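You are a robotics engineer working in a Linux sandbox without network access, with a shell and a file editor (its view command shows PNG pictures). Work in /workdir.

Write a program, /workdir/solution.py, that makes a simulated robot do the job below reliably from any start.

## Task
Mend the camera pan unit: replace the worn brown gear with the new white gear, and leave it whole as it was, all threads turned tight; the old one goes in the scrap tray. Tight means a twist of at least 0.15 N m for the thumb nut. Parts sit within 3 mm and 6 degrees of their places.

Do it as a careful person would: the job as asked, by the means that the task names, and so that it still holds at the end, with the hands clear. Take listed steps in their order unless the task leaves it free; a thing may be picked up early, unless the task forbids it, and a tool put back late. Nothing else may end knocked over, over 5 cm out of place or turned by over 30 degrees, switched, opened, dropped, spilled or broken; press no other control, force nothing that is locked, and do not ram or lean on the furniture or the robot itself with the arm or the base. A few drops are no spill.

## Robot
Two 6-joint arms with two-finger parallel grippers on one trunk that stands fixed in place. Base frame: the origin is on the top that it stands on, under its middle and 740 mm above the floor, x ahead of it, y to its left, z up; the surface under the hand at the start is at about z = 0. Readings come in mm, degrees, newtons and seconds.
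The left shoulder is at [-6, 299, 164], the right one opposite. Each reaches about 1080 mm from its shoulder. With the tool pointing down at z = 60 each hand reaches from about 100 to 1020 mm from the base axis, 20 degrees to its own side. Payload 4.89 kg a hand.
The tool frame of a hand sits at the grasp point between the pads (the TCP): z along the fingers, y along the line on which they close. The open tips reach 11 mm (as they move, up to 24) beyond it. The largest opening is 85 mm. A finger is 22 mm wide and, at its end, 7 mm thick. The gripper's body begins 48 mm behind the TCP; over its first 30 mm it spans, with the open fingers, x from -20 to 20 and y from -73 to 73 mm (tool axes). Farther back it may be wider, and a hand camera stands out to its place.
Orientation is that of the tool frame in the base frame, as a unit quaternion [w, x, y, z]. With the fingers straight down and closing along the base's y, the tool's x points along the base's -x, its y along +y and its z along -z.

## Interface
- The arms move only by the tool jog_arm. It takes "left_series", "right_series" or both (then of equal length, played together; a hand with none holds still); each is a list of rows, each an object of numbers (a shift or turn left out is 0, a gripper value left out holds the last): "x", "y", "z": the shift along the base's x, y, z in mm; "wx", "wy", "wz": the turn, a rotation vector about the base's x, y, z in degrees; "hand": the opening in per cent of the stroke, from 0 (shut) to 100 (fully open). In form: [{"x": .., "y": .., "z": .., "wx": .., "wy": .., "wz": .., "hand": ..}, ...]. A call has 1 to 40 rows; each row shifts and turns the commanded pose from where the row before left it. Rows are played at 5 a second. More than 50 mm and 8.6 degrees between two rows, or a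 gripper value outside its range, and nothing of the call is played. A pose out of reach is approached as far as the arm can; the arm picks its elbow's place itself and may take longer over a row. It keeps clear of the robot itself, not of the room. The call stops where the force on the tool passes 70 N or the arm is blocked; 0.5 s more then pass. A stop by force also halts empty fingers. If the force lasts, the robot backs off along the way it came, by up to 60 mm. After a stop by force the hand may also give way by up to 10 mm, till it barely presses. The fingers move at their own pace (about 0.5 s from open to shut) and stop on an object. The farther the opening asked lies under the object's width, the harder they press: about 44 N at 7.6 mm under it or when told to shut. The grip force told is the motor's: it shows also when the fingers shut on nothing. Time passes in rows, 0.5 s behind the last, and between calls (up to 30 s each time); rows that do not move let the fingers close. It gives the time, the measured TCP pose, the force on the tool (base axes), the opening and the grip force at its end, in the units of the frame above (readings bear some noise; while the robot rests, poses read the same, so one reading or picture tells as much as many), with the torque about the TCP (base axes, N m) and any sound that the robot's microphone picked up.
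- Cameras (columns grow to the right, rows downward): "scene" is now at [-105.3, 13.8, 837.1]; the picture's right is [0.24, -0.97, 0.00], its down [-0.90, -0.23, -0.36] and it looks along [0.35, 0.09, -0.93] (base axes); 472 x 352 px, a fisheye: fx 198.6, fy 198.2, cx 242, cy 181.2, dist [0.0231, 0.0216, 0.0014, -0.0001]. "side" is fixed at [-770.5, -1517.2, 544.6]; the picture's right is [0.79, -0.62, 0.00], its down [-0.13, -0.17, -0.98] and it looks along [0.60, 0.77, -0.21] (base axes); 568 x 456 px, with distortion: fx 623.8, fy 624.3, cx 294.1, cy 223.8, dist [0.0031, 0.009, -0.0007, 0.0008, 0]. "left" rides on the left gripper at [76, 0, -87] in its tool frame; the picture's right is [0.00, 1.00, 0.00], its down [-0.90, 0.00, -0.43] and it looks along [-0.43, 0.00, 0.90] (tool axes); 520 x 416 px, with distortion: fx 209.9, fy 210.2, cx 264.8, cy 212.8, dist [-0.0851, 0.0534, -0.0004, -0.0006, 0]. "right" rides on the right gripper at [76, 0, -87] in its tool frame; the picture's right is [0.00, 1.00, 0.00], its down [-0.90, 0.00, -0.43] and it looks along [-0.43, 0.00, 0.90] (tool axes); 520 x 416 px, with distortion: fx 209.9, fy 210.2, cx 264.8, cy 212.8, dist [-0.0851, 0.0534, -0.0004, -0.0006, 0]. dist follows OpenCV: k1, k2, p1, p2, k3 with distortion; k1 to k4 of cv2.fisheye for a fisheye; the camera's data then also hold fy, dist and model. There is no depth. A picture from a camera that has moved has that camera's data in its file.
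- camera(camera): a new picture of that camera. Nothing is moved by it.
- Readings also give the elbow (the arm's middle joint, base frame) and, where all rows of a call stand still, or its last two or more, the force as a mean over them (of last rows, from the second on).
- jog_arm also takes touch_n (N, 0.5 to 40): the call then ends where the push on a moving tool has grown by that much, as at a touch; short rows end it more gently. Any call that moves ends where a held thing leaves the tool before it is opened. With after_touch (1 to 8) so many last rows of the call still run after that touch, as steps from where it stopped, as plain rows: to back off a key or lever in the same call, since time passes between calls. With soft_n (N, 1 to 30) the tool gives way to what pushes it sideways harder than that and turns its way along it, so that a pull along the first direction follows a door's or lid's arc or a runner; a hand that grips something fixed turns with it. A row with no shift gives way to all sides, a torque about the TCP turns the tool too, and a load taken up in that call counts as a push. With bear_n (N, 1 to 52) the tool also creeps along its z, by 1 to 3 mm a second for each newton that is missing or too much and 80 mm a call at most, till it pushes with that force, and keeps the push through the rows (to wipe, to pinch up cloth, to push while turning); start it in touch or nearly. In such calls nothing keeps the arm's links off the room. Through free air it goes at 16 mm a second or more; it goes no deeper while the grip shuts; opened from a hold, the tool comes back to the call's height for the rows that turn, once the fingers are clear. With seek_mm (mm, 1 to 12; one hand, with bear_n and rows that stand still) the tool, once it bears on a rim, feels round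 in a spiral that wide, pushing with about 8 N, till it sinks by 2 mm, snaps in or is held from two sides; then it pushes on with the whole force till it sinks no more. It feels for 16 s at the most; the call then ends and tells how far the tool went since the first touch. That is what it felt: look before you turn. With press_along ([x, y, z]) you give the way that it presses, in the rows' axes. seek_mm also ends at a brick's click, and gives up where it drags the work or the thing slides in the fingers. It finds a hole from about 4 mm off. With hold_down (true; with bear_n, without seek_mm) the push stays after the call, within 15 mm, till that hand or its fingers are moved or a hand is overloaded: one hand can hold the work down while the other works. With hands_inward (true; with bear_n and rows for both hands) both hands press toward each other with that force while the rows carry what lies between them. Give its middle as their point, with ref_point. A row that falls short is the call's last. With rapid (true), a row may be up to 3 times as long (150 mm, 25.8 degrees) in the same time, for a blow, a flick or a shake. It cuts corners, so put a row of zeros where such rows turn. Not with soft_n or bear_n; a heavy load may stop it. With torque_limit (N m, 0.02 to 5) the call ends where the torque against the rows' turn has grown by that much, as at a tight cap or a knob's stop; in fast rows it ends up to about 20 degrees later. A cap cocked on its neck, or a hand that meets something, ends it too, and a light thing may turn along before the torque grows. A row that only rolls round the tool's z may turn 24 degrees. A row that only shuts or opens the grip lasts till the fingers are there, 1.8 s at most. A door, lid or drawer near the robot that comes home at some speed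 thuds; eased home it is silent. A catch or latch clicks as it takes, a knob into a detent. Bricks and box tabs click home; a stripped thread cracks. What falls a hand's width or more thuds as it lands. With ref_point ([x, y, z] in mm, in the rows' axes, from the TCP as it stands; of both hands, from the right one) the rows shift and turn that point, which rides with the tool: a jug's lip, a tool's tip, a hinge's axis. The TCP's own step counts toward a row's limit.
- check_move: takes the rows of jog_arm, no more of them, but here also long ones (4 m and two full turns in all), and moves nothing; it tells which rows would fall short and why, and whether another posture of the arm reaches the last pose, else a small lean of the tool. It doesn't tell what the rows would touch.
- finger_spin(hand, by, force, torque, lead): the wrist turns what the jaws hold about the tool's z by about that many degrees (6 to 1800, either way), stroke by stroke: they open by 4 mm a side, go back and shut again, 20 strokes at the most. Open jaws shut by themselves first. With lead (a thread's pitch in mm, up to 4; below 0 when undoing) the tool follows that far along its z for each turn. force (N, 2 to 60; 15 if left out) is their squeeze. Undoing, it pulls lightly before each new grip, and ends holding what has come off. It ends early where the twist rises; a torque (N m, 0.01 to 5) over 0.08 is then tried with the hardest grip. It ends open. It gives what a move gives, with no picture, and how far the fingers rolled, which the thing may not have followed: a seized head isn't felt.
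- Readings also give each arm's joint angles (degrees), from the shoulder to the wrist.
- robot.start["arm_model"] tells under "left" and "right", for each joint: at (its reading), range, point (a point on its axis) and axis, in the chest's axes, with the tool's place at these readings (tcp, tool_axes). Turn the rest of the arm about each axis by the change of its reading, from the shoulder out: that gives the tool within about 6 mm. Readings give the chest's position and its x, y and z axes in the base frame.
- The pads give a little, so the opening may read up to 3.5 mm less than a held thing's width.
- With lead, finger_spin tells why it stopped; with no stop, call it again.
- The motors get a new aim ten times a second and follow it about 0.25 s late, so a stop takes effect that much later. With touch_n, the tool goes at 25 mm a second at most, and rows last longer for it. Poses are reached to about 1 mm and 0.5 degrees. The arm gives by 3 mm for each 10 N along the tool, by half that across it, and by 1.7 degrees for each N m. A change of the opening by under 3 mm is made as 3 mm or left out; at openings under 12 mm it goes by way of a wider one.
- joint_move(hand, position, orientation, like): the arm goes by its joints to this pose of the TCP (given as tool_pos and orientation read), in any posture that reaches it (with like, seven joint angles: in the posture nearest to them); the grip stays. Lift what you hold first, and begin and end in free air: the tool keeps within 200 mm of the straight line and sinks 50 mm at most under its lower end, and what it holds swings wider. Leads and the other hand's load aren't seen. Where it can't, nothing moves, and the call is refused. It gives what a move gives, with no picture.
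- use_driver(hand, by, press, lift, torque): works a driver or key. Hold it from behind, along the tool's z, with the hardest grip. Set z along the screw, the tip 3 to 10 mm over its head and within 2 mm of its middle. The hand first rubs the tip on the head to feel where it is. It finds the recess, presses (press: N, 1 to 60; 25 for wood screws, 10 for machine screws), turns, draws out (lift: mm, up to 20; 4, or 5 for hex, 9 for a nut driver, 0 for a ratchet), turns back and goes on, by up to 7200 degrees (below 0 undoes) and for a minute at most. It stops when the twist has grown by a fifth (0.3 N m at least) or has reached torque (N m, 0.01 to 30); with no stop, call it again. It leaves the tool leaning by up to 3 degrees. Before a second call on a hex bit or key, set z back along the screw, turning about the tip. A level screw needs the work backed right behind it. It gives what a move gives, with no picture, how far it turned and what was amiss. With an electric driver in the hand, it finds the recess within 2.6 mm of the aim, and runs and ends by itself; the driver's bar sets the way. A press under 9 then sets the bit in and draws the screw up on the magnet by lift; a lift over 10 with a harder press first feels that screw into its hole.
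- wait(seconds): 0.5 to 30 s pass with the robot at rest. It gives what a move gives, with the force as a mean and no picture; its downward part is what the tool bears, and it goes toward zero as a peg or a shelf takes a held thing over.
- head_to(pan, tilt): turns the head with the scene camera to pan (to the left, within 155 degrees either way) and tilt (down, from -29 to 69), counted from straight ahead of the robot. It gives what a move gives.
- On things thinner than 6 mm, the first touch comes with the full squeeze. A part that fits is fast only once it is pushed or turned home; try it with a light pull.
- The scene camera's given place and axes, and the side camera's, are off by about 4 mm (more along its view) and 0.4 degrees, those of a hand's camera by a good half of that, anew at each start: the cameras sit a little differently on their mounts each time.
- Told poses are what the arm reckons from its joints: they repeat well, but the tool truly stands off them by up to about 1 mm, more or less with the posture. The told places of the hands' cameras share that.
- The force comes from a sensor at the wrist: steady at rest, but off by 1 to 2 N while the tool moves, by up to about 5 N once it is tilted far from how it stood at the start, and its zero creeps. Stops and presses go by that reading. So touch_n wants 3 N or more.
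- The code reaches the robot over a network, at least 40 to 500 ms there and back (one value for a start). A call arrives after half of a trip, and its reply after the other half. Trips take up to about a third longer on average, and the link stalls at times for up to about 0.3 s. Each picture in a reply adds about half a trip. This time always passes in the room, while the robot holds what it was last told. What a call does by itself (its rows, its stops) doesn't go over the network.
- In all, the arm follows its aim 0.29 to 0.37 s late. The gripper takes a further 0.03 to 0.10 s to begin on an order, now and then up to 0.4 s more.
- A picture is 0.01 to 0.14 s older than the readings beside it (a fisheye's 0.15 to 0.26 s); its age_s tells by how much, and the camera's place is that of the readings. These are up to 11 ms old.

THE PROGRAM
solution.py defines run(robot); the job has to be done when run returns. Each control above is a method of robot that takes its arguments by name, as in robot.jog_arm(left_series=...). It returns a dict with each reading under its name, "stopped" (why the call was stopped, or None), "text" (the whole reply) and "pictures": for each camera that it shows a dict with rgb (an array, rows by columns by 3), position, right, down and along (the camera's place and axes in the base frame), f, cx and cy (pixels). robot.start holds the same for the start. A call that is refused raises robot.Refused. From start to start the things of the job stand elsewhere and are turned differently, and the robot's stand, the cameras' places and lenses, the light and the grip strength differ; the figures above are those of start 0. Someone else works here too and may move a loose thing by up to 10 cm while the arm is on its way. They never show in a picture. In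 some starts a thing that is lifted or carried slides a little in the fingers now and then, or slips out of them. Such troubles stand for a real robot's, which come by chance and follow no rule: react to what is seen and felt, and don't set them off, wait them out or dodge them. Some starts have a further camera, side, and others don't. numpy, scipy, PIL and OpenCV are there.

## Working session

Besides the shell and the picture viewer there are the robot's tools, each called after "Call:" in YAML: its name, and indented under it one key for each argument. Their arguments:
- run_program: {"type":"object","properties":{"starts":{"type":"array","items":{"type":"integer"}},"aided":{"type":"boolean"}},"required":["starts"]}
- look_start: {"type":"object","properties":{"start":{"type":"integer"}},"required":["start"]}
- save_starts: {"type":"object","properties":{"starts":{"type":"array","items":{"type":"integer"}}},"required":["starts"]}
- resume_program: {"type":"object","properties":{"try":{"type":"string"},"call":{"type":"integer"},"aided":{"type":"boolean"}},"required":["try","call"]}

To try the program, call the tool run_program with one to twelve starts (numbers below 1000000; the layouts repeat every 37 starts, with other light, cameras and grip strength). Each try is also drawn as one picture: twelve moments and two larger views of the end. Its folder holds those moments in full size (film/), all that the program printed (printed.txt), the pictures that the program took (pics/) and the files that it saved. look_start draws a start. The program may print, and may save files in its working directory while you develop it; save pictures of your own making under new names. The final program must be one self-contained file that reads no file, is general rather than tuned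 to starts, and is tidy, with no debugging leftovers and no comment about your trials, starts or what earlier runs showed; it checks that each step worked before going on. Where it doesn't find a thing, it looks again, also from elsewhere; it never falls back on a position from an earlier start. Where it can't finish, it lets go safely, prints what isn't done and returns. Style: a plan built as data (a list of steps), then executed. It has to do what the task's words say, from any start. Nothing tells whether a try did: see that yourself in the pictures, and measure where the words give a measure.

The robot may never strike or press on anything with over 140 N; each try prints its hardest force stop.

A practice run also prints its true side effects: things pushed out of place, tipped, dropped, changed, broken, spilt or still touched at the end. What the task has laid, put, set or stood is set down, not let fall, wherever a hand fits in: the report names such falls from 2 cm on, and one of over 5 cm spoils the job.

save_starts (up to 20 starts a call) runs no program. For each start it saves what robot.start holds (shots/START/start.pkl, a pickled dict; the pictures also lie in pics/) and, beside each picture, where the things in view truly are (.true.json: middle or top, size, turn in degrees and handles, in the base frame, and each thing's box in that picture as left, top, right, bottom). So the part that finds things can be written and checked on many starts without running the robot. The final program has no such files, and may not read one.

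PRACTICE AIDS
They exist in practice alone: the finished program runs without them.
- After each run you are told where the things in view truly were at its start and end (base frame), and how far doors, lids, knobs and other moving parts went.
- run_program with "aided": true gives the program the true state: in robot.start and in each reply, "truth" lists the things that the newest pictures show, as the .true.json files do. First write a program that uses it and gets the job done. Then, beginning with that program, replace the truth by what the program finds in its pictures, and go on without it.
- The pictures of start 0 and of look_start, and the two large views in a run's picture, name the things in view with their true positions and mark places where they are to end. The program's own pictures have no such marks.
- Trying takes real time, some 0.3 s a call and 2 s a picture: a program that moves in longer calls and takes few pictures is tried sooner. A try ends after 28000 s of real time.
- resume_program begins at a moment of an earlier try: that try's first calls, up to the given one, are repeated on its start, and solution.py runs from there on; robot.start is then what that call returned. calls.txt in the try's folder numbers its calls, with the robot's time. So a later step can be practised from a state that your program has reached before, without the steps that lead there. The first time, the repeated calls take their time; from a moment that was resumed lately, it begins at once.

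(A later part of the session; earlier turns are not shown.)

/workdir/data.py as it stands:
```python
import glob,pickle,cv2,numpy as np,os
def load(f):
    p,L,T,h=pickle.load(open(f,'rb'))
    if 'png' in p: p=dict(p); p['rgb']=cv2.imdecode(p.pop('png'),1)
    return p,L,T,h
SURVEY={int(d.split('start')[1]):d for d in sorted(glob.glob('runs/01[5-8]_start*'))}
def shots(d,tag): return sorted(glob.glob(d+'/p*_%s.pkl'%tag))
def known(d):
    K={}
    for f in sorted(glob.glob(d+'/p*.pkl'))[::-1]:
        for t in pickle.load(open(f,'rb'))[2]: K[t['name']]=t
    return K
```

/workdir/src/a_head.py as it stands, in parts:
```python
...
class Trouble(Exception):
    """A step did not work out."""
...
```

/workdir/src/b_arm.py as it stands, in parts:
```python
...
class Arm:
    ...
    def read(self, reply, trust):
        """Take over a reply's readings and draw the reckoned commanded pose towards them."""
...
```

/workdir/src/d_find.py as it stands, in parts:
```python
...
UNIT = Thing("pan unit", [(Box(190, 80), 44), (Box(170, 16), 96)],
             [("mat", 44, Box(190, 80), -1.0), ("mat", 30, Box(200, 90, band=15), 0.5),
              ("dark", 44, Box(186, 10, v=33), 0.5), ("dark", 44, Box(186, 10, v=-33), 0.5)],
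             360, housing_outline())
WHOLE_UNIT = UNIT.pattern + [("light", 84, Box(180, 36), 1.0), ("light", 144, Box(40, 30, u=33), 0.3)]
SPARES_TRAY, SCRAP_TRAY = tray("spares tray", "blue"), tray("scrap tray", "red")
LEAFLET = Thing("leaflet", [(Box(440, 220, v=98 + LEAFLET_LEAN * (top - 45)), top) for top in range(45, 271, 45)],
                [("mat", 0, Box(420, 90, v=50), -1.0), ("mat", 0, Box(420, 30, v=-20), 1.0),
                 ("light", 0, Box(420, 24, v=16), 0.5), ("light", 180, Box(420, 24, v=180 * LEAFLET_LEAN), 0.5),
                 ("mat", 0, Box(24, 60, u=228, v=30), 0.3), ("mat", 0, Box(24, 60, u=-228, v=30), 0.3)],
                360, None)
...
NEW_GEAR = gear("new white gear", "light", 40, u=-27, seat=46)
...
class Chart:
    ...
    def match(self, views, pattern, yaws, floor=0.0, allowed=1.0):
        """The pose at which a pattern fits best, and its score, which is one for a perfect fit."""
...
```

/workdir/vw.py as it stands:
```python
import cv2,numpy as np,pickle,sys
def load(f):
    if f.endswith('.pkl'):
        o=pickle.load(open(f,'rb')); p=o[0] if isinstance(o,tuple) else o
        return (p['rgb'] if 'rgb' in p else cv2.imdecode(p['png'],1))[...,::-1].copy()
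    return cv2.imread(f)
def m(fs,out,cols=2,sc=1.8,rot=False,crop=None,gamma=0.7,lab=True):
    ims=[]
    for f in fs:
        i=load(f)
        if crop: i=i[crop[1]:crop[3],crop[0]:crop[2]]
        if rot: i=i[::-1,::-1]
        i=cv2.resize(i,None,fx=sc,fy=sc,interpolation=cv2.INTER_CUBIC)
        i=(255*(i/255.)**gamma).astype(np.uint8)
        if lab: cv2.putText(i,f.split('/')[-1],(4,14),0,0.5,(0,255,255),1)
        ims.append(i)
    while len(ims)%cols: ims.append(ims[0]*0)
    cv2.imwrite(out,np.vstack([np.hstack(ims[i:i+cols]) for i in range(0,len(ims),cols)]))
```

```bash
        seen = np.array([v.sample(at_height(self.points, z), sum(v.colours[c] for c in colours.split()))
                         for v in views])
        if colours == "mat":
            return np.nan_to_num(seen).max(0)
        return np.nansum(seen, 0) / np.maximum(np.isfinite(seen).sum(0), 1)

    def value(self, layer, points):
        cells = (np.asarray(points)[..., :2] - self.points[0, 0]) / self.pitch
        return ndimage.map_coordinates(layer, np.moveaxis(cells, -1, 0), order=1)

    def match(self, views, pattern, yaws, floor=0.0, allowed=1.0):
        """The pose at which a pattern fits best, and its score, which is one for a perfect fit."""
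        layers = [self.layer(views, colours, floor + z).astype(np.float32) for colours, z, _, _ in pattern]
        stencil = Chart((0, 0), max(area.reach for _, _, area, _ in pattern), self.pitch).points
        best = None, -np.inf
        for yaw in yaws:
            score = 0.0
            for layer, (_, _, area, weight) in zip(layers, pattern):
                kernel = area.covers(turned(stencil, -yaw)).astype(np.float32)
                score += weight * cv2.filter2D(layer, -1, kernel / kernel.sum(), borderType=cv2.BORDER_CONSTANT)
            score = cv2.GaussianBlur(score, (0, 0), 0.7) * allowed / sum(max(weight, 0) for *_, weight in pattern)
            if score.max() > best[1]:
                best = Pose(*self.points[np.unravel_index(score.argmax(), score.shape)], yaw, floor), score.max()
        return best


def colour_share(view, colours, area, z, pose):
    """How much of an area, at height z of a thing at this pose, shows these colours."""
    points = Chart((0, 0), area.reach, 1.0).points
    points = pose.place(at_height(points[area.covers(points)], z))
    return np.nan_to_num(view.sample(points, sum(view.colours[c] for c in colours.split()))).mean()


class Bench:
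    """What is known of where things are."""

    def __init__(self):
        self.poses = {ROBOT: Pose(0.0, 0.0)}
        self.seated = {STUDY_CAMERA, MOTOR_NUT, OUTPUT_NUT, PLATE, SPACER, BRASS_GEAR, BLUE_GEAR, WORN_GEAR}
        self.chart = Chart((120, 0), 640, 5)
        self.bare = None

    def survey(self, views):
        """Find the large things, and how far each spot of the mat is from anything that is not mat."""
        allowed = self.chart.points[..., 0] > 40
        for area, _ in ROBOT.blocks:
            allowed &= area.distance(self.chart.points) > 30
        for thing, pattern, step in [(LEAFLET, LEAFLET.pattern, 4), (UNIT, WHOLE_UNIT, 6),
                                     (SPARES_TRAY, SPARES_TRAY.pattern, 10), (SCRAP_TRAY, SCRAP_TRAY.pattern, 10)]:
            pose, score = self.chart.match(views, pattern, np.arange(0, thing.period, step), allowed=allowed)
            if score < 0.45:
                raise Trouble(f"the {thing.name} is not to be seen")
            self.poses[thing] = pose
            allowed &= thing.blocks[0][0].distance(pose.local(self.chart.points)) > 0
        self.poses[NEW_GEAR] = replace(self.poses[SPARES_TRAY], z=TRAY_FLOOR)
        mat = ndimage.median_filter(self.chart.layer(views, "mat", 0.0), 3) > 0.5
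        self.bare = ndimage.distance_transform_edt(mat) * self.chart.pitch

    def seat(self, part):
        unit = self.poses[UNIT]
        return Pose(*(unit.xy + part.u * along(unit.yaw)), unit.yaw, part.seat)

    def place_of(self, thing):
        return self.seat(thing) if thing in self.seated else self.poses[thing]

    def room(self, discs, ignore=()):
        """The gap that upright discs (x, y, radius, bottom) leave to everything: the least in each row."""
        gap = np.full(discs.shape[:-2], np.inf)
        for thing in (self.poses.keys() | self.seated) - set(ignore):
            pose = self.place_of(thing)
            points = pose.local(discs)
            for area, top in thing.blocks:
                gaps = np.maximum(area.distance(points) - discs[..., 2], discs[..., 3] - pose.z - top)
                gap = np.minimum(gap, gaps.min(-1))
        return gap

    def recognise(self, view, thing, pose):
        """Where a picture shows a thing: first where it is expected, then all around. None if nowhere."""
        reach = max(area.reach for _, _, area, _ in thing.pattern)
        wide = np.arange(-90, 91, 4) if thing is UNIT else np.arange(0, max(thing.period, 1), 5)
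        for radius, turns, enough in [(12, [0.0], 0.7), (170, wide, 0.55)]:
            chart = Chart(pose.xy, radius + reach, 1.0 if reach < 40 else 2.5)
            allowed = np.linalg.norm(chart.points - pose.xy, axis=-1) < radius
            for other, place in self.poses.items():
                if other is not thing and isinstance(other, Part) and isinstance(thing, Part):
                    allowed &= other.blocks[0][0].distance(place.local(chart.points)) > 0
            seen, score = chart.match([view], thing.pattern, pose.yaw + np.array(turns), pose.z, allowed)
            if score > enough:
                return seen
        return None
E
cat > src/e_hand.py <<'E'


# ----------------------------------------------------------------------------------------- hands

TRAVEL = 185.0      # height of the TCP at which hand and load pass over the unit
FINGERS = 24.5      # how far the fingertips reach beyond the TCP


class Hand(Arm):
    """An arm with its camera and with what it holds, which keeps clear of the things on the bench."""

    def __init__(self, robot, side, bench):
        super().__init__(robot, side)
        self.bench = bench
        self.mount, self.calibrated = np.zeros(7), False
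        self.held, self.turn = None, 0.0
        self.lookouts = {}

    # Keeping clear

    def discs(self, points, yaws, part=None, turns=0.0):
        """Wrist, hand and load at these poses, as upright discs: x, y, radius and height of the bottom."""
        tips = (part.opening if part else self.width) / 2 + 4
        hand = [(0, 0, 45, 48), (-78, 0, 30, 60), (0, 0, 55, 130)]
        for side in (-1, 1):
            hand += [(0, side * tips, 12, -FINGERS), (0, side * (tips + 16), 18, 8), (0, side * 55, 20, 30)]
        wrist = [(-100, 0, 50, 195), (-100, self.sign * 127, 55, 190)]
        groups = [(hand, yaws), (wrist, self.heading(points))]
        if part:
            groups.append(([(*disc, -part.grip) for disc in part.blocks[0][0].discs], yaws - turns))
        placed = []
        for group, angles in groups:
            group = np.array(group, float)
            xy = points[..., None, :2] + turned(group[:, :2], np.asarray(angles)[..., None])
            bottom = points[..., None, 2] + group[:, 3]
            placed.append(np.stack([xy[..., 0], xy[..., 1], group[:, 2] + 0 * bottom, bottom], -1))
        return np.concatenate(placed, -2)

    def choose(self, points, yaws, costs, room, roomy=20.0):
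        """The index of the cheapest of these poses that has room and is within reach."""
        usable = (room > 2) & self.spans(points) & (np.abs(self.twist(points, yaws)) < self.TWIST_LIMIT)
        order = np.argsort(costs + 10 * np.maximum(roomy - room, 0), kind="stable")
        for i in order[usable[order]][:16]:
            if self.reaches([(at_height(points[i], max(points[i][2], TRAVEL)), yaws[i]), (points[i], yaws[i])]):
                return i
        raise OutOfReach(f"the {self.side} hand has no room or reach")

    def swing(self, points, yaws):
        """How far the wrist has to turn to get to these poses."""
        return np.abs(self.twist(points, yaws) - self.twist(self.aim, self.yaw))

    def rise(self):
        if self.pos[2] < TRAVEL - 20 and not self.lift_to(TRAVEL, step=30):
            self.check_load()
            raise Trouble("the hand was stopped as it rose")

    def travel(self, point, yaw, opening=None):
        """Go up, across and down to a pose, by way of a detour where the straight line is not free."""
        self.rise()
        start, end = self.aim, at_height(point, max(point[2], TRAVEL))
        twists = self.twist(start, self.yaw), self.twist(end, yaw)
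        detours = np.array([(x, y, z, twist) for x in range(140, 381, 60) for y in range(-300, 301, 100)
                            for z in (TRAVEL, 330) for twist in twists], float)
        vias = np.vstack([[*(start + end) / 2, np.mean(twists)], detours])
        paths = np.concatenate([np.linspace([*start, twists[0]], vias, 12, axis=1),
                                np.linspace(vias, [*end, twists[1]], 12, axis=1)], 1)
        points = paths[..., :3]
        room = self.bench.room(self.discs(points, self.heading(points) + paths[..., 3], self.held, self.turn))
        costs = (np.linalg.norm(np.diff(points, axis=1), axis=-1).sum(1)
                 + 20 * np.maximum(12 - room, 0).sum(1) + 200 * (~self.spans(points)).sum(1))
        via = vias[costs.argmin()]
        stops = [(via[:3], self.heading(via[:3]) + via[3])] if costs.argmin() else []
        stops += [(end, yaw)] if point[2] < TRAVEL - 15 else []
        for stop in stops + [(point, yaw)]:
            if not self.move(*stop, opening):
                self.check_load()
                raise OutOfReach(f"the {self.side} hand did not get where it was sent")
        self.check_load()

    def retire(self):
        self.rise()
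        self.travel(np.array([200.0, 100.0 * self.sign, 420.0]), -60.0 * self.sign)
        self.rest()

    # Looking

    def picture(self):
        return HandView(self.robot.camera(camera=self.side)["pictures"][self.side], self.pos, self.mount)

    def look(self, thing, pose, height, shun=None):
        """Take a picture with the camera over a thing: across it if it is long, and not from the side `shun`."""
        turns, offsets = (grid.ravel() for grid in np.meshgrid(np.arange(0.0, 360, 30), [76.0, 30.0, -20.0]))
        yaws = pose.yaw + turns
        points = at_height(pose.xy + offsets[:, None] * along(yaws), height)
        costs = 2 * (76 - offsets) + 0.1 * self.swing(points, yaws)
        if thing in (UNIT, PLATE):
            costs += 300 * (turns % 180 != 90)
        if shun is not None:
            costs += 500 * (np.abs(wrap(yaws - shun)) < 100)
        elif thing in self.lookouts:
            costs += 60 * (turns != self.lookouts[thing])
        i = self.choose(points, yaws, costs, self.bench.room(self.discs(points, yaws, self.held, self.turn)), 12.0)
        self.lookouts.setdefault(thing, turns[i])
        self.travel(points[i], yaws[i])
        return self.picture()

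    def find(self, thing):
        """Measure where a thing stands; if it is not where it was, look from higher up and from other sides."""
        pose, misses = self.bench.poses[thing], 0
        for _ in range(8):
            near = TRAVEL - 10 if thing is UNIT or thing.outline is None else 135.0
            height, shun = [(near, None), (280.0, None), (280.0, self.yaw), (380.0, self.yaw)][misses]
            view = self.look(thing, pose, height, shun)
            seen = self.bench.recognise(view, thing, pose)
            if seen and (thing.outline is None or misses or np.linalg.norm(seen.xy - pose.xy) > 20):
                pose, misses = seen, 0
                self.bench.poses[thing] = pose
                if thing.outline is None:
                    return pose
                continue
            if seen:
                if isinstance(thing, Part):
                    seen = replace(seen, z=self.floor_under(view, thing, seen))
                measured, share = fit_outline(view, thing.outline, seen, 4.0, turns=bool(thing.period))
                if share > 0.45:
                    self.bench.poses[thing] = measured
                    return measured
            misses += 1
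            if misses == 4:
                break
        raise Trouble(f"the {thing.name} is not to be found")

    def floor_under(self, view, part, pose):
        """The height of what a part stands on; if that is a tray, the tray is placed afresh as well."""
        around = replace(part.blocks[0][0], band=14)
        for thing, colour in ((SPARES_TRAY, "blue"), (SCRAP_TRAY, "red")):
            if colour_share(view, colour, around, 0.0, pose) > 0.5:
                self.bench.poses[thing] = self.bench.recognise(view, thing, self.bench.poses[thing]) or pose
                return TRAY_FLOOR
        return 0.0

    def calibrate(self):
        """Work out how the camera sits on the hand from pictures of the housing taken from all sides."""
        pose = self.bench.poses[UNIT]
        views = []
        for shun in (None, self.yaw, None):
            views.append(self.look(UNIT, pose, 290.0, shun))
            seen = self.bench.recognise(views[-1], UNIT, pose)
            if seen:
                break
        else:
            raise Trouble("the pan unit is not to be found")
        self.bench.poses[UNIT] = pose = fit_outline(views[-1], UNIT.outline, seen)[0]
        views = views[-1:]
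        stands = [(90, -40), (90, 40), (-90, -40), (-90, 40), (0, -26), (180, 26)]
        stands = [(pose.place([u, 0, TRAVEL - 10]) + at_height(76 * along(pose.yaw + turn), 0), pose.yaw + turn)
                  for turn, u in stands]
        for point, yaw in sorted(stands, key=lambda stand: self.twist(*stand)):
            try:
                self.choose(point[None], np.array([yaw]), 0.0, self.bench.room(self.discs(point[None], [yaw])) - 6)
            except OutOfReach:
                continue
            self.travel(point, yaw)
            views.append(self.picture())
        if len(views) < 4:
            raise OutOfReach(f"the {self.side} hand cannot look at the unit from enough sides")
        self.mount, self.bench.poses[UNIT] = fit_mount(views, UNIT.outline, pose)
        self.calibrated = True
        self.lookouts.clear()

    # Handling

    def check_load(self):
        """Notice a part that has left the fingers; it will be looked for below the hand."""
        part = self.held
        if part and self.width < part.width - 4:
            self.held = None
            self.bench.poses[part] = Pose(*self.pos[:2], self.yaw - self.turn)
            raise Trouble(f"the {part.name} slipped out of the fingers")

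    def feel_down(self, z, step=2.0):
        """Go down to a height, or until the hand or its load touches something; tells whether it did."""
        return not self.lift_to(z, step=step, touch_n=3.5)

    def straddle(self, part, pose):
        """Bring the open fingers down on both sides of a part."""
        seated = part in self.bench.seated
        turns = np.array(part.turns if seated or part.period else np.arange(0, 360, 20), float)
        points, yaws = np.tile(pose.place([0, 0, part.grip]), (len(turns), 1)), pose.yaw + turns
        costs = 0.1 * self.swing(points, yaws) + 40 * ~np.isin(turns % 360, np.array(part.turns) % 360)
        if part.fit != "thread":
            costs += 0.3 * np.abs(wrap(2 * turns))
        ignore = [UNIT, *self.bench.seated] if seated else [part]
        i = self.choose(points, yaws, costs, self.bench.room(self.discs(points, yaws, part, turns), ignore))
        self.travel(at_height(pose.xy, max(pose.z + part.height, part.pin * seated) + FINGERS + 8), yaws[i], part.opening)
        self.move(points[i], yaws[i], step=4.0, touch_n=5.0)
        if self.pos[2] > points[i][2] + 1.5:
            raise Trouble(f"the fingers met something on their way down to the {part.name}")
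        self.turn = turns[i]

    def grip(self, part):
        self.set_opening(0.0)
        if abs(self.width - part.width) > 2.5:
            raise Trouble(f"the fingers did not close on the {part.name}")
        self.held = part

    def let_go(self):
        self.set_opening(self.held.opening)
        self.held = None
E
cat > src/f_job.py <<'E'


# --------------------------------------------------------------------------------------- the job

TIGHTENING_TORQUE = 0.25
THREAD_PITCH = 1.0


class Job:
    """The steps of the plan. Each goes on from the state that it finds, so it can be tried again."""

    def __init__(self, robot):
        self.robot, self.bench = robot, Bench()
        self.hands = [Hand(robot, side, self.bench) for side in ("left", "right")]
        self.hand = None
        self.remover = {}
        self.balked = set()
        self.surveys = []

    # Steps

    def survey(self):
        """Fold the arms away and find the things on the bench; each new attempt adds other views."""
        pan, twist = [(0, 0), (25, 50), (-25, -50)][len(self.surveys) // 3 % 3]
        for hand in sorted(self.hands, key=lambda hand: hand.radius(hand.pos)):
            if hand.pos[2] < 500:
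                hand.move(at_height(hand.pos, 520.0), hand.yaw, hand.STROKE)
            hand.rest(twist)
        self.robot.head_to(pan=pan, tilt=69)
        self.surveys += [View(self.robot.camera(camera=name)["pictures"][name]) for name in ("scene", "left", "right")]
        self.bench.survey(self.surveys)

    def take_off(self, part):
        """Take a part off the unit and stand it on a free spot of the mat."""
        if part in self.bench.seated:
            self.engage(part, [self.bench.seat(other) for other in self.bench.seated])
            self.take(part)
            self.park()
        else:
            self.hand.find(part)

    def scrap(self, part):
        """Take a part off the unit and stand it in the scrap tray."""
        hand = self.engage(part, [self.bench.poses[SCRAP_TRAY]])
        self.take(part)
        tray = hand.find(SCRAP_TRAY)
        spots = tray.place(at_height(list(itertools.product((0, -25, 25), (0, -18, 18))), TRAY_FLOOR))
        self.set_down(spots, np.linalg.norm(spots[:, :2] - tray.xy, axis=1))
        pose = hand.find(part)
        if pose.z != TRAY_FLOOR or Box(100, 80).distance(self.bench.poses[SCRAP_TRAY].local(pose.xy)) > 0:
            raise Trouble(f"the {part.name} is not in the scrap tray")

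    def put_on(self, part):
        """Fetch a part and fit it on its pin."""
        if part not in self.bench.seated:
            self.engage(part, [self.bench.seat(part)])
            self.take(part)
            self.fit(part)

    def tighten(self, nut):
        """Run a nut down its stud until it is tight, and feel that it has come all the way down."""
        hand = self.engage(nut, [])
        hand.find(UNIT)
        hand.straddle(nut, replace(self.bench.seat(nut), z=nut.rest - 1))
        for _ in range(6):
            hand.spin(by=1800, lead=THREAD_PITCH, torque=TIGHTENING_TORQUE, force=15)
            if hand.stopped:
                break
        if "torque asked for" not in (hand.stopped or ""):
            raise Trouble(f"the {nut.name} did not come tight")
        top = nut.seat + nut.height + FINGERS
        hand.lift_to(top + 12)
        hand.set_opening(0.0)
        if not hand.feel_down(top - 4) or abs(hand.pos[2] - top) > 2.0:
            raise Trouble(f"the {nut.name} is tight, but not down on the plate")
        hand.rise()

    def withdraw(self):
        if self.hand:
            self.hand.retire()
            self.hand = None

    # What the steps are made of

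    def engage(self, part, goals):
        """Put the hand to work that is best placed to take a part and to get to the goals."""
        def merit(hand):
            takes = hand.spans(self.bench.place_of(part).xy) and (hand, part) not in self.balked
            others = sum(hand.spans(self.bench.poses[thing].xy) for thing in (SPARES_TRAY, SCRAP_TRAY))
            return (takes, all(hand.spans(goal.xy) for goal in goals), hand is self.remover.get(part),
                    hand is self.hand, others, hand.radius(self.bench.poses[UNIT].xy))

        hand = max(self.hands, key=merit)
        if hand is not self.hand:
            self.withdraw()
            self.hand = hand
            hand.move(np.array([200.0, 100.0 * hand.sign, 420.0]), -60.0 * hand.sign)
        if not hand.calibrated:
            hand.calibrate()
        return hand

    def take(self, part):
        """Pick a part up from the bench, or take it off its pin."""
        hand, bench = self.hand, self.bench
        seated = part in bench.seated
        hand.find(UNIT if seated else part)
        hand.straddle(part, bench.place_of(part))
        if seated and part.fit == "thread":
            for _ in range(6):
                hand.spin(by=-1800, lead=-THREAD_PITCH, torque=0.6, force=20)
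                if hand.stopped:
                    break
            if "come off" not in (hand.stopped or ""):
                raise Trouble(f"the {part.name} did not come off its stud")
        hand.grip(part)
        if seated:
            hand.picture()
            self.remover[part] = hand
            bench.seated.remove(part)
            hand.lift_to(part.pin + part.grip + 3, step=4.0)
        else:
            del bench.poses[part]
        hand.check_load()
        hand.rise()

    def park(self):
        """Stand the held part on bare mat near the unit, within reach of both arms if that can be."""
        spots = at_height(Chart((260, 0), 340, 20).points.reshape(-1, 2), 0.0)
        spots = spots[(spots[:, 0] > 70) & (self.bench.chart.value(self.bench.bare, spots) > 25)]
        costs = np.linalg.norm(spots[:, :2] - self.bench.poses[UNIT].xy, axis=1)
        for hand in self.hands:
            costs += np.maximum(300 - hand.radius(spots), 0) * 3
        self.set_down(spots, costs, on_mat=True)

    def set_down(self, spots, costs, on_mat=False):
        """Set the held part down on the best of these spots."""
        hand, bench, part = self.hand, self.bench, self.hand.held
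        turns = np.arange(0.0, 360, 30)
        points = np.repeat(spots + [0, 0, part.grip], len(turns), axis=0)
        yaws = hand.yaw + np.tile(turns, len(spots))
        discs = hand.discs(points, yaws, part, hand.turn)
        room = bench.room(discs)
        if on_mat:
            gaps = np.maximum(bench.chart.value(bench.bare, discs) - discs[..., 2], discs[..., 3] - 20)
            room = np.minimum(room, gaps.min(-1) + 5)
        i = hand.choose(points, yaws, np.repeat(costs, len(turns)) + 0.2 * hand.swing(points, yaws), room, 30.0)
        hand.travel(points[i] + [0, 0, 24], yaws[i])
        touched = hand.feel_down(points[i][2] - 4, step=3.0)
        hand.check_load()
        if not touched or hand.pos[2] > points[i][2] + 5:
            raise Trouble(f"the {part.name} did not meet the ground where it should")
        bench.poses[part] = Pose(*hand.pos[:2], hand.yaw - hand.turn, points[i][2] - part.grip)
        hand.let_go()
        hand.rise()

    def fit(self, part):
        """Slide the held part down its pin; snap it home if it is a push fit."""
        hand, bench = self.hand, self.bench
        hand.find(UNIT)
        seat = bench.seat(part)
        turns = np.array([hand.turn] if part.period else part.turns, float)
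        points, yaws = np.tile(seat.place([0, 0, part.grip]), (len(turns), 1)), seat.yaw + turns
        costs = 0.1 * hand.swing(points, yaws) + (part.fit != "thread") * np.abs(wrap(turns - hand.turn))
        i = hand.choose(points, yaws, costs, bench.room(hand.discs(points, yaws, part, turns), [UNIT, *bench.seated]))
        hand.travel(at_height(seat.xy, part.pin + part.grip + 8), yaws[i])
        hand.picture()
        hand.move(at_height(seat.xy, part.pin + part.grip + 5), yaws[i])
        resting = part.rest + part.grip
        for _ in range(3):
            hand.feel_down(resting - 3)
            if hand.pos[2] > resting + 2:
                hand.press(5, seek_mm=4)
            hand.check_load()
            if hand.pos[2] < resting + 2:
                break
        else:
            raise Trouble(f"the {part.name} does not go on its pin")
        if part.fit == "snap":
            hand.press(20, rows=12)
            if hand.pos[2] > part.seat + part.grip + 2:
                hand.press(22, seek_mm=3)
            if hand.pos[2] > part.seat + part.grip + 2:
                raise Trouble(f"the {part.name} does not snap home")
        hand.let_go()
        bench.seated.add(part)
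        hand.rise()

    def recover(self):
        """After a mishap: get the hand free and up, with any load stood on the mat."""
        hand = self.hand
        if hand is None:
            return
        if hand.held:
            hand.lift_to(max(hand.pos[2], TRAVEL), step=5.0)
            hand.check_load()
            self.park()
        else:
            if hand.width < 50:
                hand.set_opening(hand.width + 14)
            hand.rise()


PLAN = [
    (Job.survey,),
    (Job.take_off, STUDY_CAMERA),
    (Job.take_off, OUTPUT_NUT),
    (Job.take_off, MOTOR_NUT),
    (Job.take_off, PLATE),
    (Job.take_off, SPACER),
    (Job.take_off, BRASS_GEAR),
    (Job.take_off, BLUE_GEAR),
    (Job.scrap, WORN_GEAR),
    (Job.put_on, NEW_GEAR),
    (Job.put_on, BLUE_GEAR),
    (Job.put_on, BRASS_GEAR),
    (Job.put_on, SPACER),
    (Job.put_on, PLATE),
    (Job.put_on, MOTOR_NUT),
    (Job.tighten, MOTOR_NUT),
    (Job.put_on, OUTPUT_NUT),
    (Job.tighten, OUTPUT_NUT),
    (Job.put_on, STUDY_CAMERA),
    (Job.withdraw,),
]
ATTEMPTS = 4


def describe(step):
    action, *things = step
    return " ".join([action.__name__.replace("_", " "), *(f"the {thing.name}" for thing in things)])


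def attempt(job, action, *things):
    """Run an action; tells whether it worked, and prints why if it did not."""
    try:
        action(job, *things)
        return True
    except (Trouble, job.robot.Refused) as trouble:
        print(f"{describe((action, *things))}: {trouble}")
        if isinstance(trouble, OutOfReach):
            job.balked.update((job.hand, thing) for thing in things)
        return False


def run(robot):
    job = Job(robot)
    for number, step in enumerate(PLAN):
        for _ in range(ATTEMPTS):
            if attempt(job, *step):
                break
            any(attempt(job, Job.recover) for _ in range(ATTEMPTS))
        else:
            attempt(job, Job.withdraw)
            print("Not done:", "; ".join(map(describe, PLAN[number:-1])))
            return
    print("The worn gear is in the scrap tray, and the unit is whole again with the new gear in it.")
E
cat > src/z_dev.py <<'E'


def _wrap(cls, name, show=lambda self, a, r: r):
    f = getattr(cls, name)
    @functools.wraps(f)
    def g(self, *a, **k):
        ns = " ".join(x.name for x in a if isinstance(x, Thing))
        if cls is Job:
            log("==", name, ns)
        rob = getattr(self, "robot", None)
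        if rob is not None and name in ("find", "take", "fit", "calibrate", "survey"):
            rob.tag = name + "-" + ns
        try:
            r = f(self, *a, **k)
        except Exception as e:
            log("  !!", name, ns, repr(e)); raise
        if cls is not Job:
            log("   >", name, ns, show(self, a, r))
            if name == "find":
                rob.tell(*{"pan unit": ["housing"]}.get(ns, [ns.replace("new ", "").split(" at ")[0]]))
        return r
    setattr(cls, name, g)


def _p(p):
    return p and "(%.2f %.2f yaw %.2f z %.1f)" % (p.x, p.y, wrap(p.yaw), p.z)


for _n in ("survey", "take_off", "scrap", "put_on", "tighten", "withdraw", "recover", "take", "fit", "park"):
    _wrap(Job, _n)
_wrap(Hand, "find", lambda s, a, r: _p(r))
_wrap(Hand, "calibrate", lambda s, a, r: (s.side, s.mount.round(2).tolist(), _p(s.bench.poses[UNIT])))
_wrap(Bench, "survey", lambda s, a, r: [(t.name, _p(p)) for t, p in s.poses.items()])
_fo, _match = fit_outline, Chart.match


def fit_outline(*a, **k):
    r = _fo(*a, **k); log("     outline", _p(r[0]), "share %.2f" % r[1]); return r


def _m(self, *a, **k):
    r = _match(self, *a, **k); log("     match", _p(r[0]), "score %.2f" % r[1]); return r


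Chart.match = _m
PLAN = [(getattr(Job, s[0].__name__), *s[1:]) for s in PLAN]
_run = run


def run(robot):
    _run(Logged(robot))
E
cat > mk.sh <<'E'
#!/bin/bash
cd /workdir
P="src/a_head.py src/b_arm.py src/c_view.py src/d_find.py src/e_hand.py src/f_job.py"
if [ "$1" = final ]; then cat $P > solution.py; else cat $P src/dev.py src/z_dev.py $1 > solution.py; fi
cat $P > whole.py
python3 -c "import ast;ast.parse(open('solution.py').read())" && wc -l solution.py
E
chmod +x mk.sh; ./mk.sh; cat > t5.py <<'E'
from whole import *
from data import *
import time
for s,d in sorted(SURVEY.items()):
    K=known(d); t0=time.time()
    def P(n): t=K[n]; return Pose(*(t.get('centre') or t['top'])[:2],t['yaw'])
    vs=[View(load(shots(d,t)[0])[0]) for t in['scene','idleL','idleR']]
    b=Bench(); sc=[]; m=b.chart.match
    b.chart.match=lambda *a,**k:(lambda r:(sc.append(r[1]),r)[1])(m(*a,**k))
    b.survey(vs); o=str(s)
    for (t,n),q in zip([(LEAFLET,'pan unit leaflet'),(UNIT,'pan unit housing'),(SPARES_TRAY,'spares tray'),(SCRAP_TRAY,'pan scrap')],sc):
        p=b.poses[t]; T=P(n); o+=' | %s %4.0f %.2f'%(T.local(p.xy).round(),(p.yaw-T.yaw+t.period/2)%t.period-t.period/2,q)
    print(o,'%.1fs'%(time.time()-t0))
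E
python3 t5.py
```

```text
1168 solution.py
0 | [  -2. -102.]    1 0.91 | [2. 2.]   -1 0.76 | [-1.  1.]   -1 0.83 | [-3.  1.]  -10 0.84 6.2s
1 | [  -5. -104.]   -1 0.93 | [-1. -2.]    3 0.69 | [-1.  0.]    7 0.77 | [-3. -0.]   -4 0.90 6.1s
2 | [   0. -100.]    1 0.93 | [-1. -1.]    2 0.72 | [2. 2.]   -8 0.81 | [-0. -1.]   -5 0.87 6.2s
3 | [   4. -103.]    0 0.94 | [3. 1.]   -2 0.74 | [1. 1.]    5 0.81 | [-1.  3.]    1 0.80 6.1s
4 | [ -2. -95.]   -1 0.92 | [0. 6.]    3 0.69 | [3. 2.]    4 0.82 | [1. 6.]    3 0.90 6.0s
5 | [  -3. -101.]   -2 0.92 | [2. 4.]    0 0.61 | [-0.  4.]   -7 0.79 | [-6.  2.]    7 0.85 6.2s
6 | [   0. -103.]   -1 0.94 | [-4.  2.]    4 0.66 | [-3.  2.]    4 0.80 | [-3.  3.]    1 0.88 5.3s
7 | [  -9. -103.]   -2 0.92 | [-4.  5.]   -3 0.68 | [-10.  -2.]    8 0.76 | [-8. -2.]    0 0.82 6.5s
8 | [  1. -95.]    1 0.92 | [-1.  7.]    2 0.68 | [-6.  3.]    2 0.80 | [-2.  1.]    0 0.86 6.4s
9 | [  2. -96.]    0 0.92 | [-6.  5.]    4 0.66 | [3. 6.]    5 0.81 | [3. 6.]    3 0.89 6.4s
10 | [ -1. -98.]    1 0.93 | [-4.  3.]    2 0.66 | [0. 0.]    0 0.77 | [-4.  2.]  -11 0.82 6.1s
11 | [   5. -100.]   -2 0.92 | [1. 3.]    1 0.70 | [2. 2.]   -2 0.80 | [-1.  3.]   -4 0.89 6.3s
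12 | [  -4. -103.]   -1 0.92 | [-5.  2.]   -1 0.66 | [-2.  1.]    1 0.81 | [ 1. -2.]   -1 0.85 6.3s
13 | [  1. -97.]   -1 0.91 | [2. 1.]   -1 0.67 | [-2.  4.]   -4 0.80 | [ 1. -0.]    1 0.88 6.6s
14 | [  6. -98.]   -1 0.93 | [4. 1.]    3 0.70 | [6. 5.]    0 0.82 | [3. 0.]    0 0.88 6.0s
15 | [   2. -100.]    1 0.90 | [-1.  2.]    1 0.72 | [-3.  1.]    4 0.82 | [-3.  0.]    8 0.87 6.0s
16 | [-496. -519.]  178 0.63 | [ 0. -4.]    4 0.74 | [  8. -22.]   24 0.60 | [-1. -1.]    4 0.88 6.0s
17 | [ -2. -92.]    1 0.92 | [-2.  3.]    3 0.66 | [-6.  5.]   -3 0.81 | [2. 5.]   -2 0.88 6.2s
18 | [   3. -101.]    0 0.94 | [3. 1.]    0 0.75 | [-0. -2.]    4 0.82 | [ 5. -2.]   -1 0.89 6.0s
19 | [  3. -98.]    1 0.91 | [3. 4.]    1 0.71 | [-0.  2.]    1 0.80 | [-2.  2.]    1 0.90 6.1s
20 | [-604. -503.]   91 0.61 | [0. 1.]   -2 0.77 | [-1.  2.]    5 0.82 | [-14.  27.]   31 0.59 6.0s
21 | [   2. -104.]    1 0.93 | [ 3. -1.]    2 0.69 | [3. 0.]   -5 0.82 | [0. 3.]    4 0.88 6.1s
22 | [ -5. -95.]   -1 0.90 | [-3.  7.]    0 0.64 | [-3.  5.]   -3 0.79 | [3. 4.]   -8 0.85 6.1s
23 | [  -2. -104.]   -1 0.88 | [-2.  1.]    4 0.69 | [-1. -3.]    2 0.82 | [-6. -1.]    3 0.86 6.0s
24 | [  5. -95.]   -1 0.93 | [4. 5.]    1 0.69 | [3. 2.]    0 0.81 | [8. 5.]   -6 0.86 6.2s
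25 | [  6. -98.]    1 0.89 | [7. 2.]    2 0.70 | [-1.  2.]    0 0.82 | [-0.  1.]   -2 0.84 6.0s
26 | [ -4. -98.]    1 0.94 | [-2.  4.]    1 0.67 | [-7.  0.]    3 0.79 | [-4. -3.]    1 0.86 6.1s
27 | [  -0. -103.]    0 0.94 | [1. 3.]    0 0.65 | [-1.  0.]    2 0.80 | [-1.  5.]    0 0.86 6.1s
28 | [   2. -100.]    0 0.93 | [-4.  5.]    2 0.64 | [-1.  2.]   -6 0.78 | [-3. -2.]   -9 0.84 6.0s
29 | [  5. -96.]   -2 0.94 | [0. 1.]    2 0.68 | [1. 4.]   -7 0.79 | [5. 3.]    0 0.85 6.1s
30 | [ -3. -97.]   -2 0.90 | [-0.  2.]    2 0.66 | [-2. -1.]   -2 0.80 | [ 1. -0.]    6 0.85 6.1s
31 | [ -1. -99.]    0 0.91 | [-1.  3.]    0 0.71 | [-4.  3.]   -7 0.79 | [-2. -2.]   -2 0.86 5.4s
32 | [ -2. -97.]   -2 0.83 | [-4.  4.]    3 0.69 | [-3.  0.]    4 0.82 | [-6. -0.]    0 0.88 6.3s
33 | [  -0. -102.]   -1 0.91 | [-1.  0.]   -2 0.73 | [-2. -0.]   -2 0.82 | [-1.  3.]    5 0.87 6.3s
34 | [   4. -101.]   -2 0.93 | [1. 4.]   -2 0.71 | [-2.  5.]    4 0.83 | [3. 5.]   -2 0.89 6.6s
35 | [  6. -95.]    3 0.86 | [-1. -3.]    2 0.67 | [-1.  0.]    3 0.81 | [ 1. -0.]    4 0.84 6.3s
36 | [  -7. -105.]    1 0.92 | [-2. -6.]    3 0.74 | [-3. -5.]   -1 0.78 | [-5. -4.]   -3 0.87 6.4s
38 | [ -0. -98.]   -1 0.94 | [-4.  2.]    3 0.70 | [-1.  0.]    7 0.78 | [2. 0.]   -4 0.90 6.4s
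```

```bash
cd /workdir && python3 -c "
from vw import *
from data import SURVEY,shots,known
for s in (16,20):
    for t in known(SURVEY[s]).values():
        if any(k in t['name'] for k in ('housing','tray','leaflet','rest')): print(s,t)
m([shots(SURVEY[s],t)[0] for s in (16,20) for t in ('idleL','idleR')],'v/a.png',2,1.6)
m([shots(SURVEY[s],'scene')[0] for s in (16,20)],'v/b.png',2,1.8)
"
```

```text
16 {'name': 'pan unit housing', 'centre': [256.0, -56.0, 48.0], 'size': [190.0, 80.0, 96.0], 'yaw': 104.0, 'tilt': 0, 'foot_top_z': [0.0, 96.0]}
16 {'name': 'spares tray', 'centre': [22.0, -232.0, 9.0], 'size': [140.0, 120.0, 18.0], 'yaw': 76.0, 'tilt': 0, 'foot_top_z': [0.0, 18.0]}
16 {'name': 'pan unit leaflet', 'centre': [-202.0, 69.0, 133.0], 'size': [420.0, 193.0, 265.0], 'yaw': 94.0, 'tilt': 0, 'foot_top_z': [0.0, 265.0]}
16 {'name': 'scrap tray', 'centre': [65.0, 169.0, 9.0], 'size': [140.0, 120.0, 18.0], 'yaw': -144.0, 'tilt': 0, 'foot_top_z': [0.0, 18.0]}
16 {'name': 'plate rest', 'centre': [255.0, 190.0, 9.0], 'size': [122.0, 34.0, 18.0], 'yaw': 90.0, 'tilt': 0, 'foot_top_z': [0.0, 18.0]}
20 {'name': 'pan unit housing', 'centre': [180.0, 4.0, 48.0], 'size': [190.0, 80.0, 96.0], 'yaw': 8.0, 'tilt': 0, 'foot_top_z': [0.0, 96.0]}
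20 {'name': 'spares tray', 'centre': [152.0, -175.0, 9.0], 'size': [140.0, 120.0, 18.0], 'yaw': 75.0, 'tilt': 0, 'foot_top_z': [0.0, 18.0]}
20 {'name': 'scrap tray', 'centre': [15.0, 177.0, 9.0], 'size': [140.0, 120.0, 18.0], 'yaw': -111.0, 'tilt': 0, 'foot_top_z': [0.0, 18.0]}
20 {'name': 'plate rest', 'centre': [255.0, 290.0, 9.0], 'size': [122.0, 34.0, 18.0], 'yaw': 90.0, 'tilt': 0, 'foot_top_z': [0.0, 18.0]}
20 {'name': 'pan unit leaflet', 'centre': [-202.0, 113.0, 133.0], 'size': [420.0, 193.0, 265.0], 'yaw': 89.0, 'tilt': 0, 'foot_top_z': [0.0, 265.0]}
```

View /workdir/v/b.png

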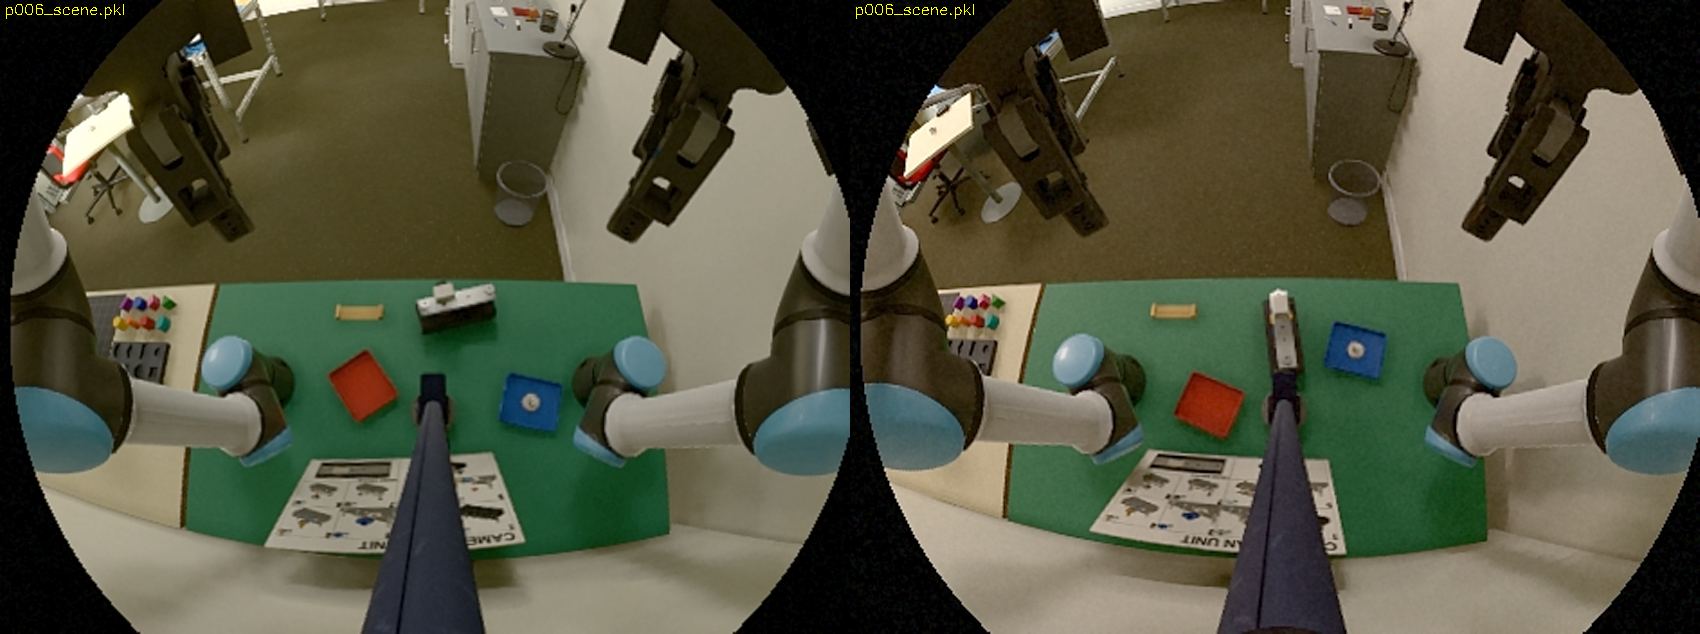

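```bash
cd /workdir && python3 - <<'E'
s=open('src/d_find.py').read()
a=s.index('        allowed = self.chart.points[..., 0] > 40'); b=s.index('        self.poses[NEW_GEAR]')
s=s[:a]+'''        points = self.chart.points
        off_the_arms = np.hypot(points[..., 0] - 60, np.abs(points[..., 1]) - 420) > 190
        for thing, pattern, step, allowed in [(UNIT, WHOLE_UNIT, 6, off_the_arms), (LEAFLET, LEAFLET.pattern, 4, 1.0),
                                              (SPARES_TRAY, SPARES_TRAY.pattern, 10, 1.0),
                                              (SCRAP_TRAY, SCRAP_TRAY.pattern, 10, 1.0)]:
            self.poses[thing], score = self.chart.match(views, pattern, np.arange(0, thing.period, step), 0.0, allowed)
            if score < 0.5:
                raise Trouble(f"the {thing.name} is not to be seen")
'''+s[b:]
open('src/d_find.py','w').write(s)
s=open('t5.py').read().replace("[(LEAFLET,'pan unit leaflet'),(UNIT,'pan unit housing'),","[(UNIT,'pan unit housing'),(LEAFLET,'pan unit leaflet'),").replace("    K=known(d);","    if s not in (5,16,20,22,32): continue\n    K=known(d);")
open('t5.py','w').write(s)
E
./mk.sh; python3 t5.py
```

```text
1166 solution.py
5 | [ -50. -577.]  108 0.62 | [  -3. -101.]   -2 0.92 | [-0.  4.]   -7 0.79 | [-6.  2.]    7 0.85 3.4s
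16 | [ 0. -4.]    4 0.74 | [  -1. -102.]   -2 0.86 | [ 3. -2.]    4 0.83 | [-1. -1.]    4 0.88 3.3s
20 | [0. 1.]   -2 0.77 | [  -1. -102.]   -1 0.81 | [-1.  2.]    5 0.82 | [2. 1.]    1 0.90 3.4s
22 | [-3.  7.]    0 0.64 | [ -5. -95.]   -1 0.90 | [-3.  5.]   -3 0.79 | [3. 4.]   -8 0.85 3.3s
32 | [-4.  4.]    3 0.69 | [ -2. -97.]   -2 0.83 | [-3.  0.]    4 0.82 | [-6. -0.]    0 0.88 3.3s
```

Call:
run_program:
  starts: [0]
  aided: true

```text
start 0: the program ran to its end; ended at 1147 s after 543 calls; force stops 0; side effects: none; picture: runs/020_start0/film.png
truly, at the start (base frame, mm): pan unit housing middle [167.0, -79.0, 48.0], turned -59.0 degrees; white gear middle [189.0, 235.0, 15.0], turned -129.0 degrees; blue gear middle [168.0, -81.0, 65.0], turned -59.0 degrees; brass output gear middle [184.0, -108.0, 87.0], turned -59.0 degrees; bearing plate middle [167.0, -79.0, 81.0], turned -59.0 degrees; thumb nut middle [128.0, -12.0, 92.0], turned -59.0 degrees; study camera middle [179.0, -111.0, 123.0], turned -59.0 degrees; worn brown gear middle [153.0, -56.0, 57.0], turned -59.0 degrees; pan scrap top [349.0, -318.0, 4.0], turned -90.0 degrees; pan unit leaflet middle [482.0, -2.0, 133.0], turned -93.0 degrees; scrap tray middle [349.0, -318.0, 9.0], turned -90.0 degrees
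truly, at the end (base frame, mm): pan unit housing middle [165.0, -81.0, 48.0], turned -60.0 degrees; white gear middle [152.0, -57.0, 57.0], turned 127.0 degrees; blue gear middle [166.0, -82.0, 65.0], turned -81.0 degrees; brass output gear middle [182.0, -109.0, 87.0], turned -60.0 degrees; orange spacer middle [152.0, -57.0, 72.0], turned -11.0 degrees; bearing plate middle [166.0, -80.0, 81.0], turned -60.0 degrees; thumb nut middle [260.0, 100.0, 9.0], turned 59.0 degrees; study camera middle [255.0, -23.0, 22.0], turned -59.0 degrees; worn brown gear middle [350.0, -317.0, 15.0], turned -141.0 degrees; pan scrap top [349.0, -318.0, 4.0], turned -90.0 degrees
put on the new white gear: the right hand did not get where it was sent
put on the blue gear: the fingers did not close on the blue gear
put on the blue gear: the right hand has no room or reach
put on the spacer: the spacer slipped out of the fingers
put on the spacer: the right hand did not get where it was sent
put on the bearing plate: the bearing plate slipped out of the fingers
put on the bearing plate: the bearing plate is not to be found
put on the bearing plate: the bearing plate is not to be found
put on the bearing plate: the bearing plate is not to be found
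Not done: put on the bearing plate; put on the thumb nut at the motor end; tighten the thumb nut at the motor end; put on the thumb nut at the output end; tighten the thumb nut at the output end; put on the study camera
```

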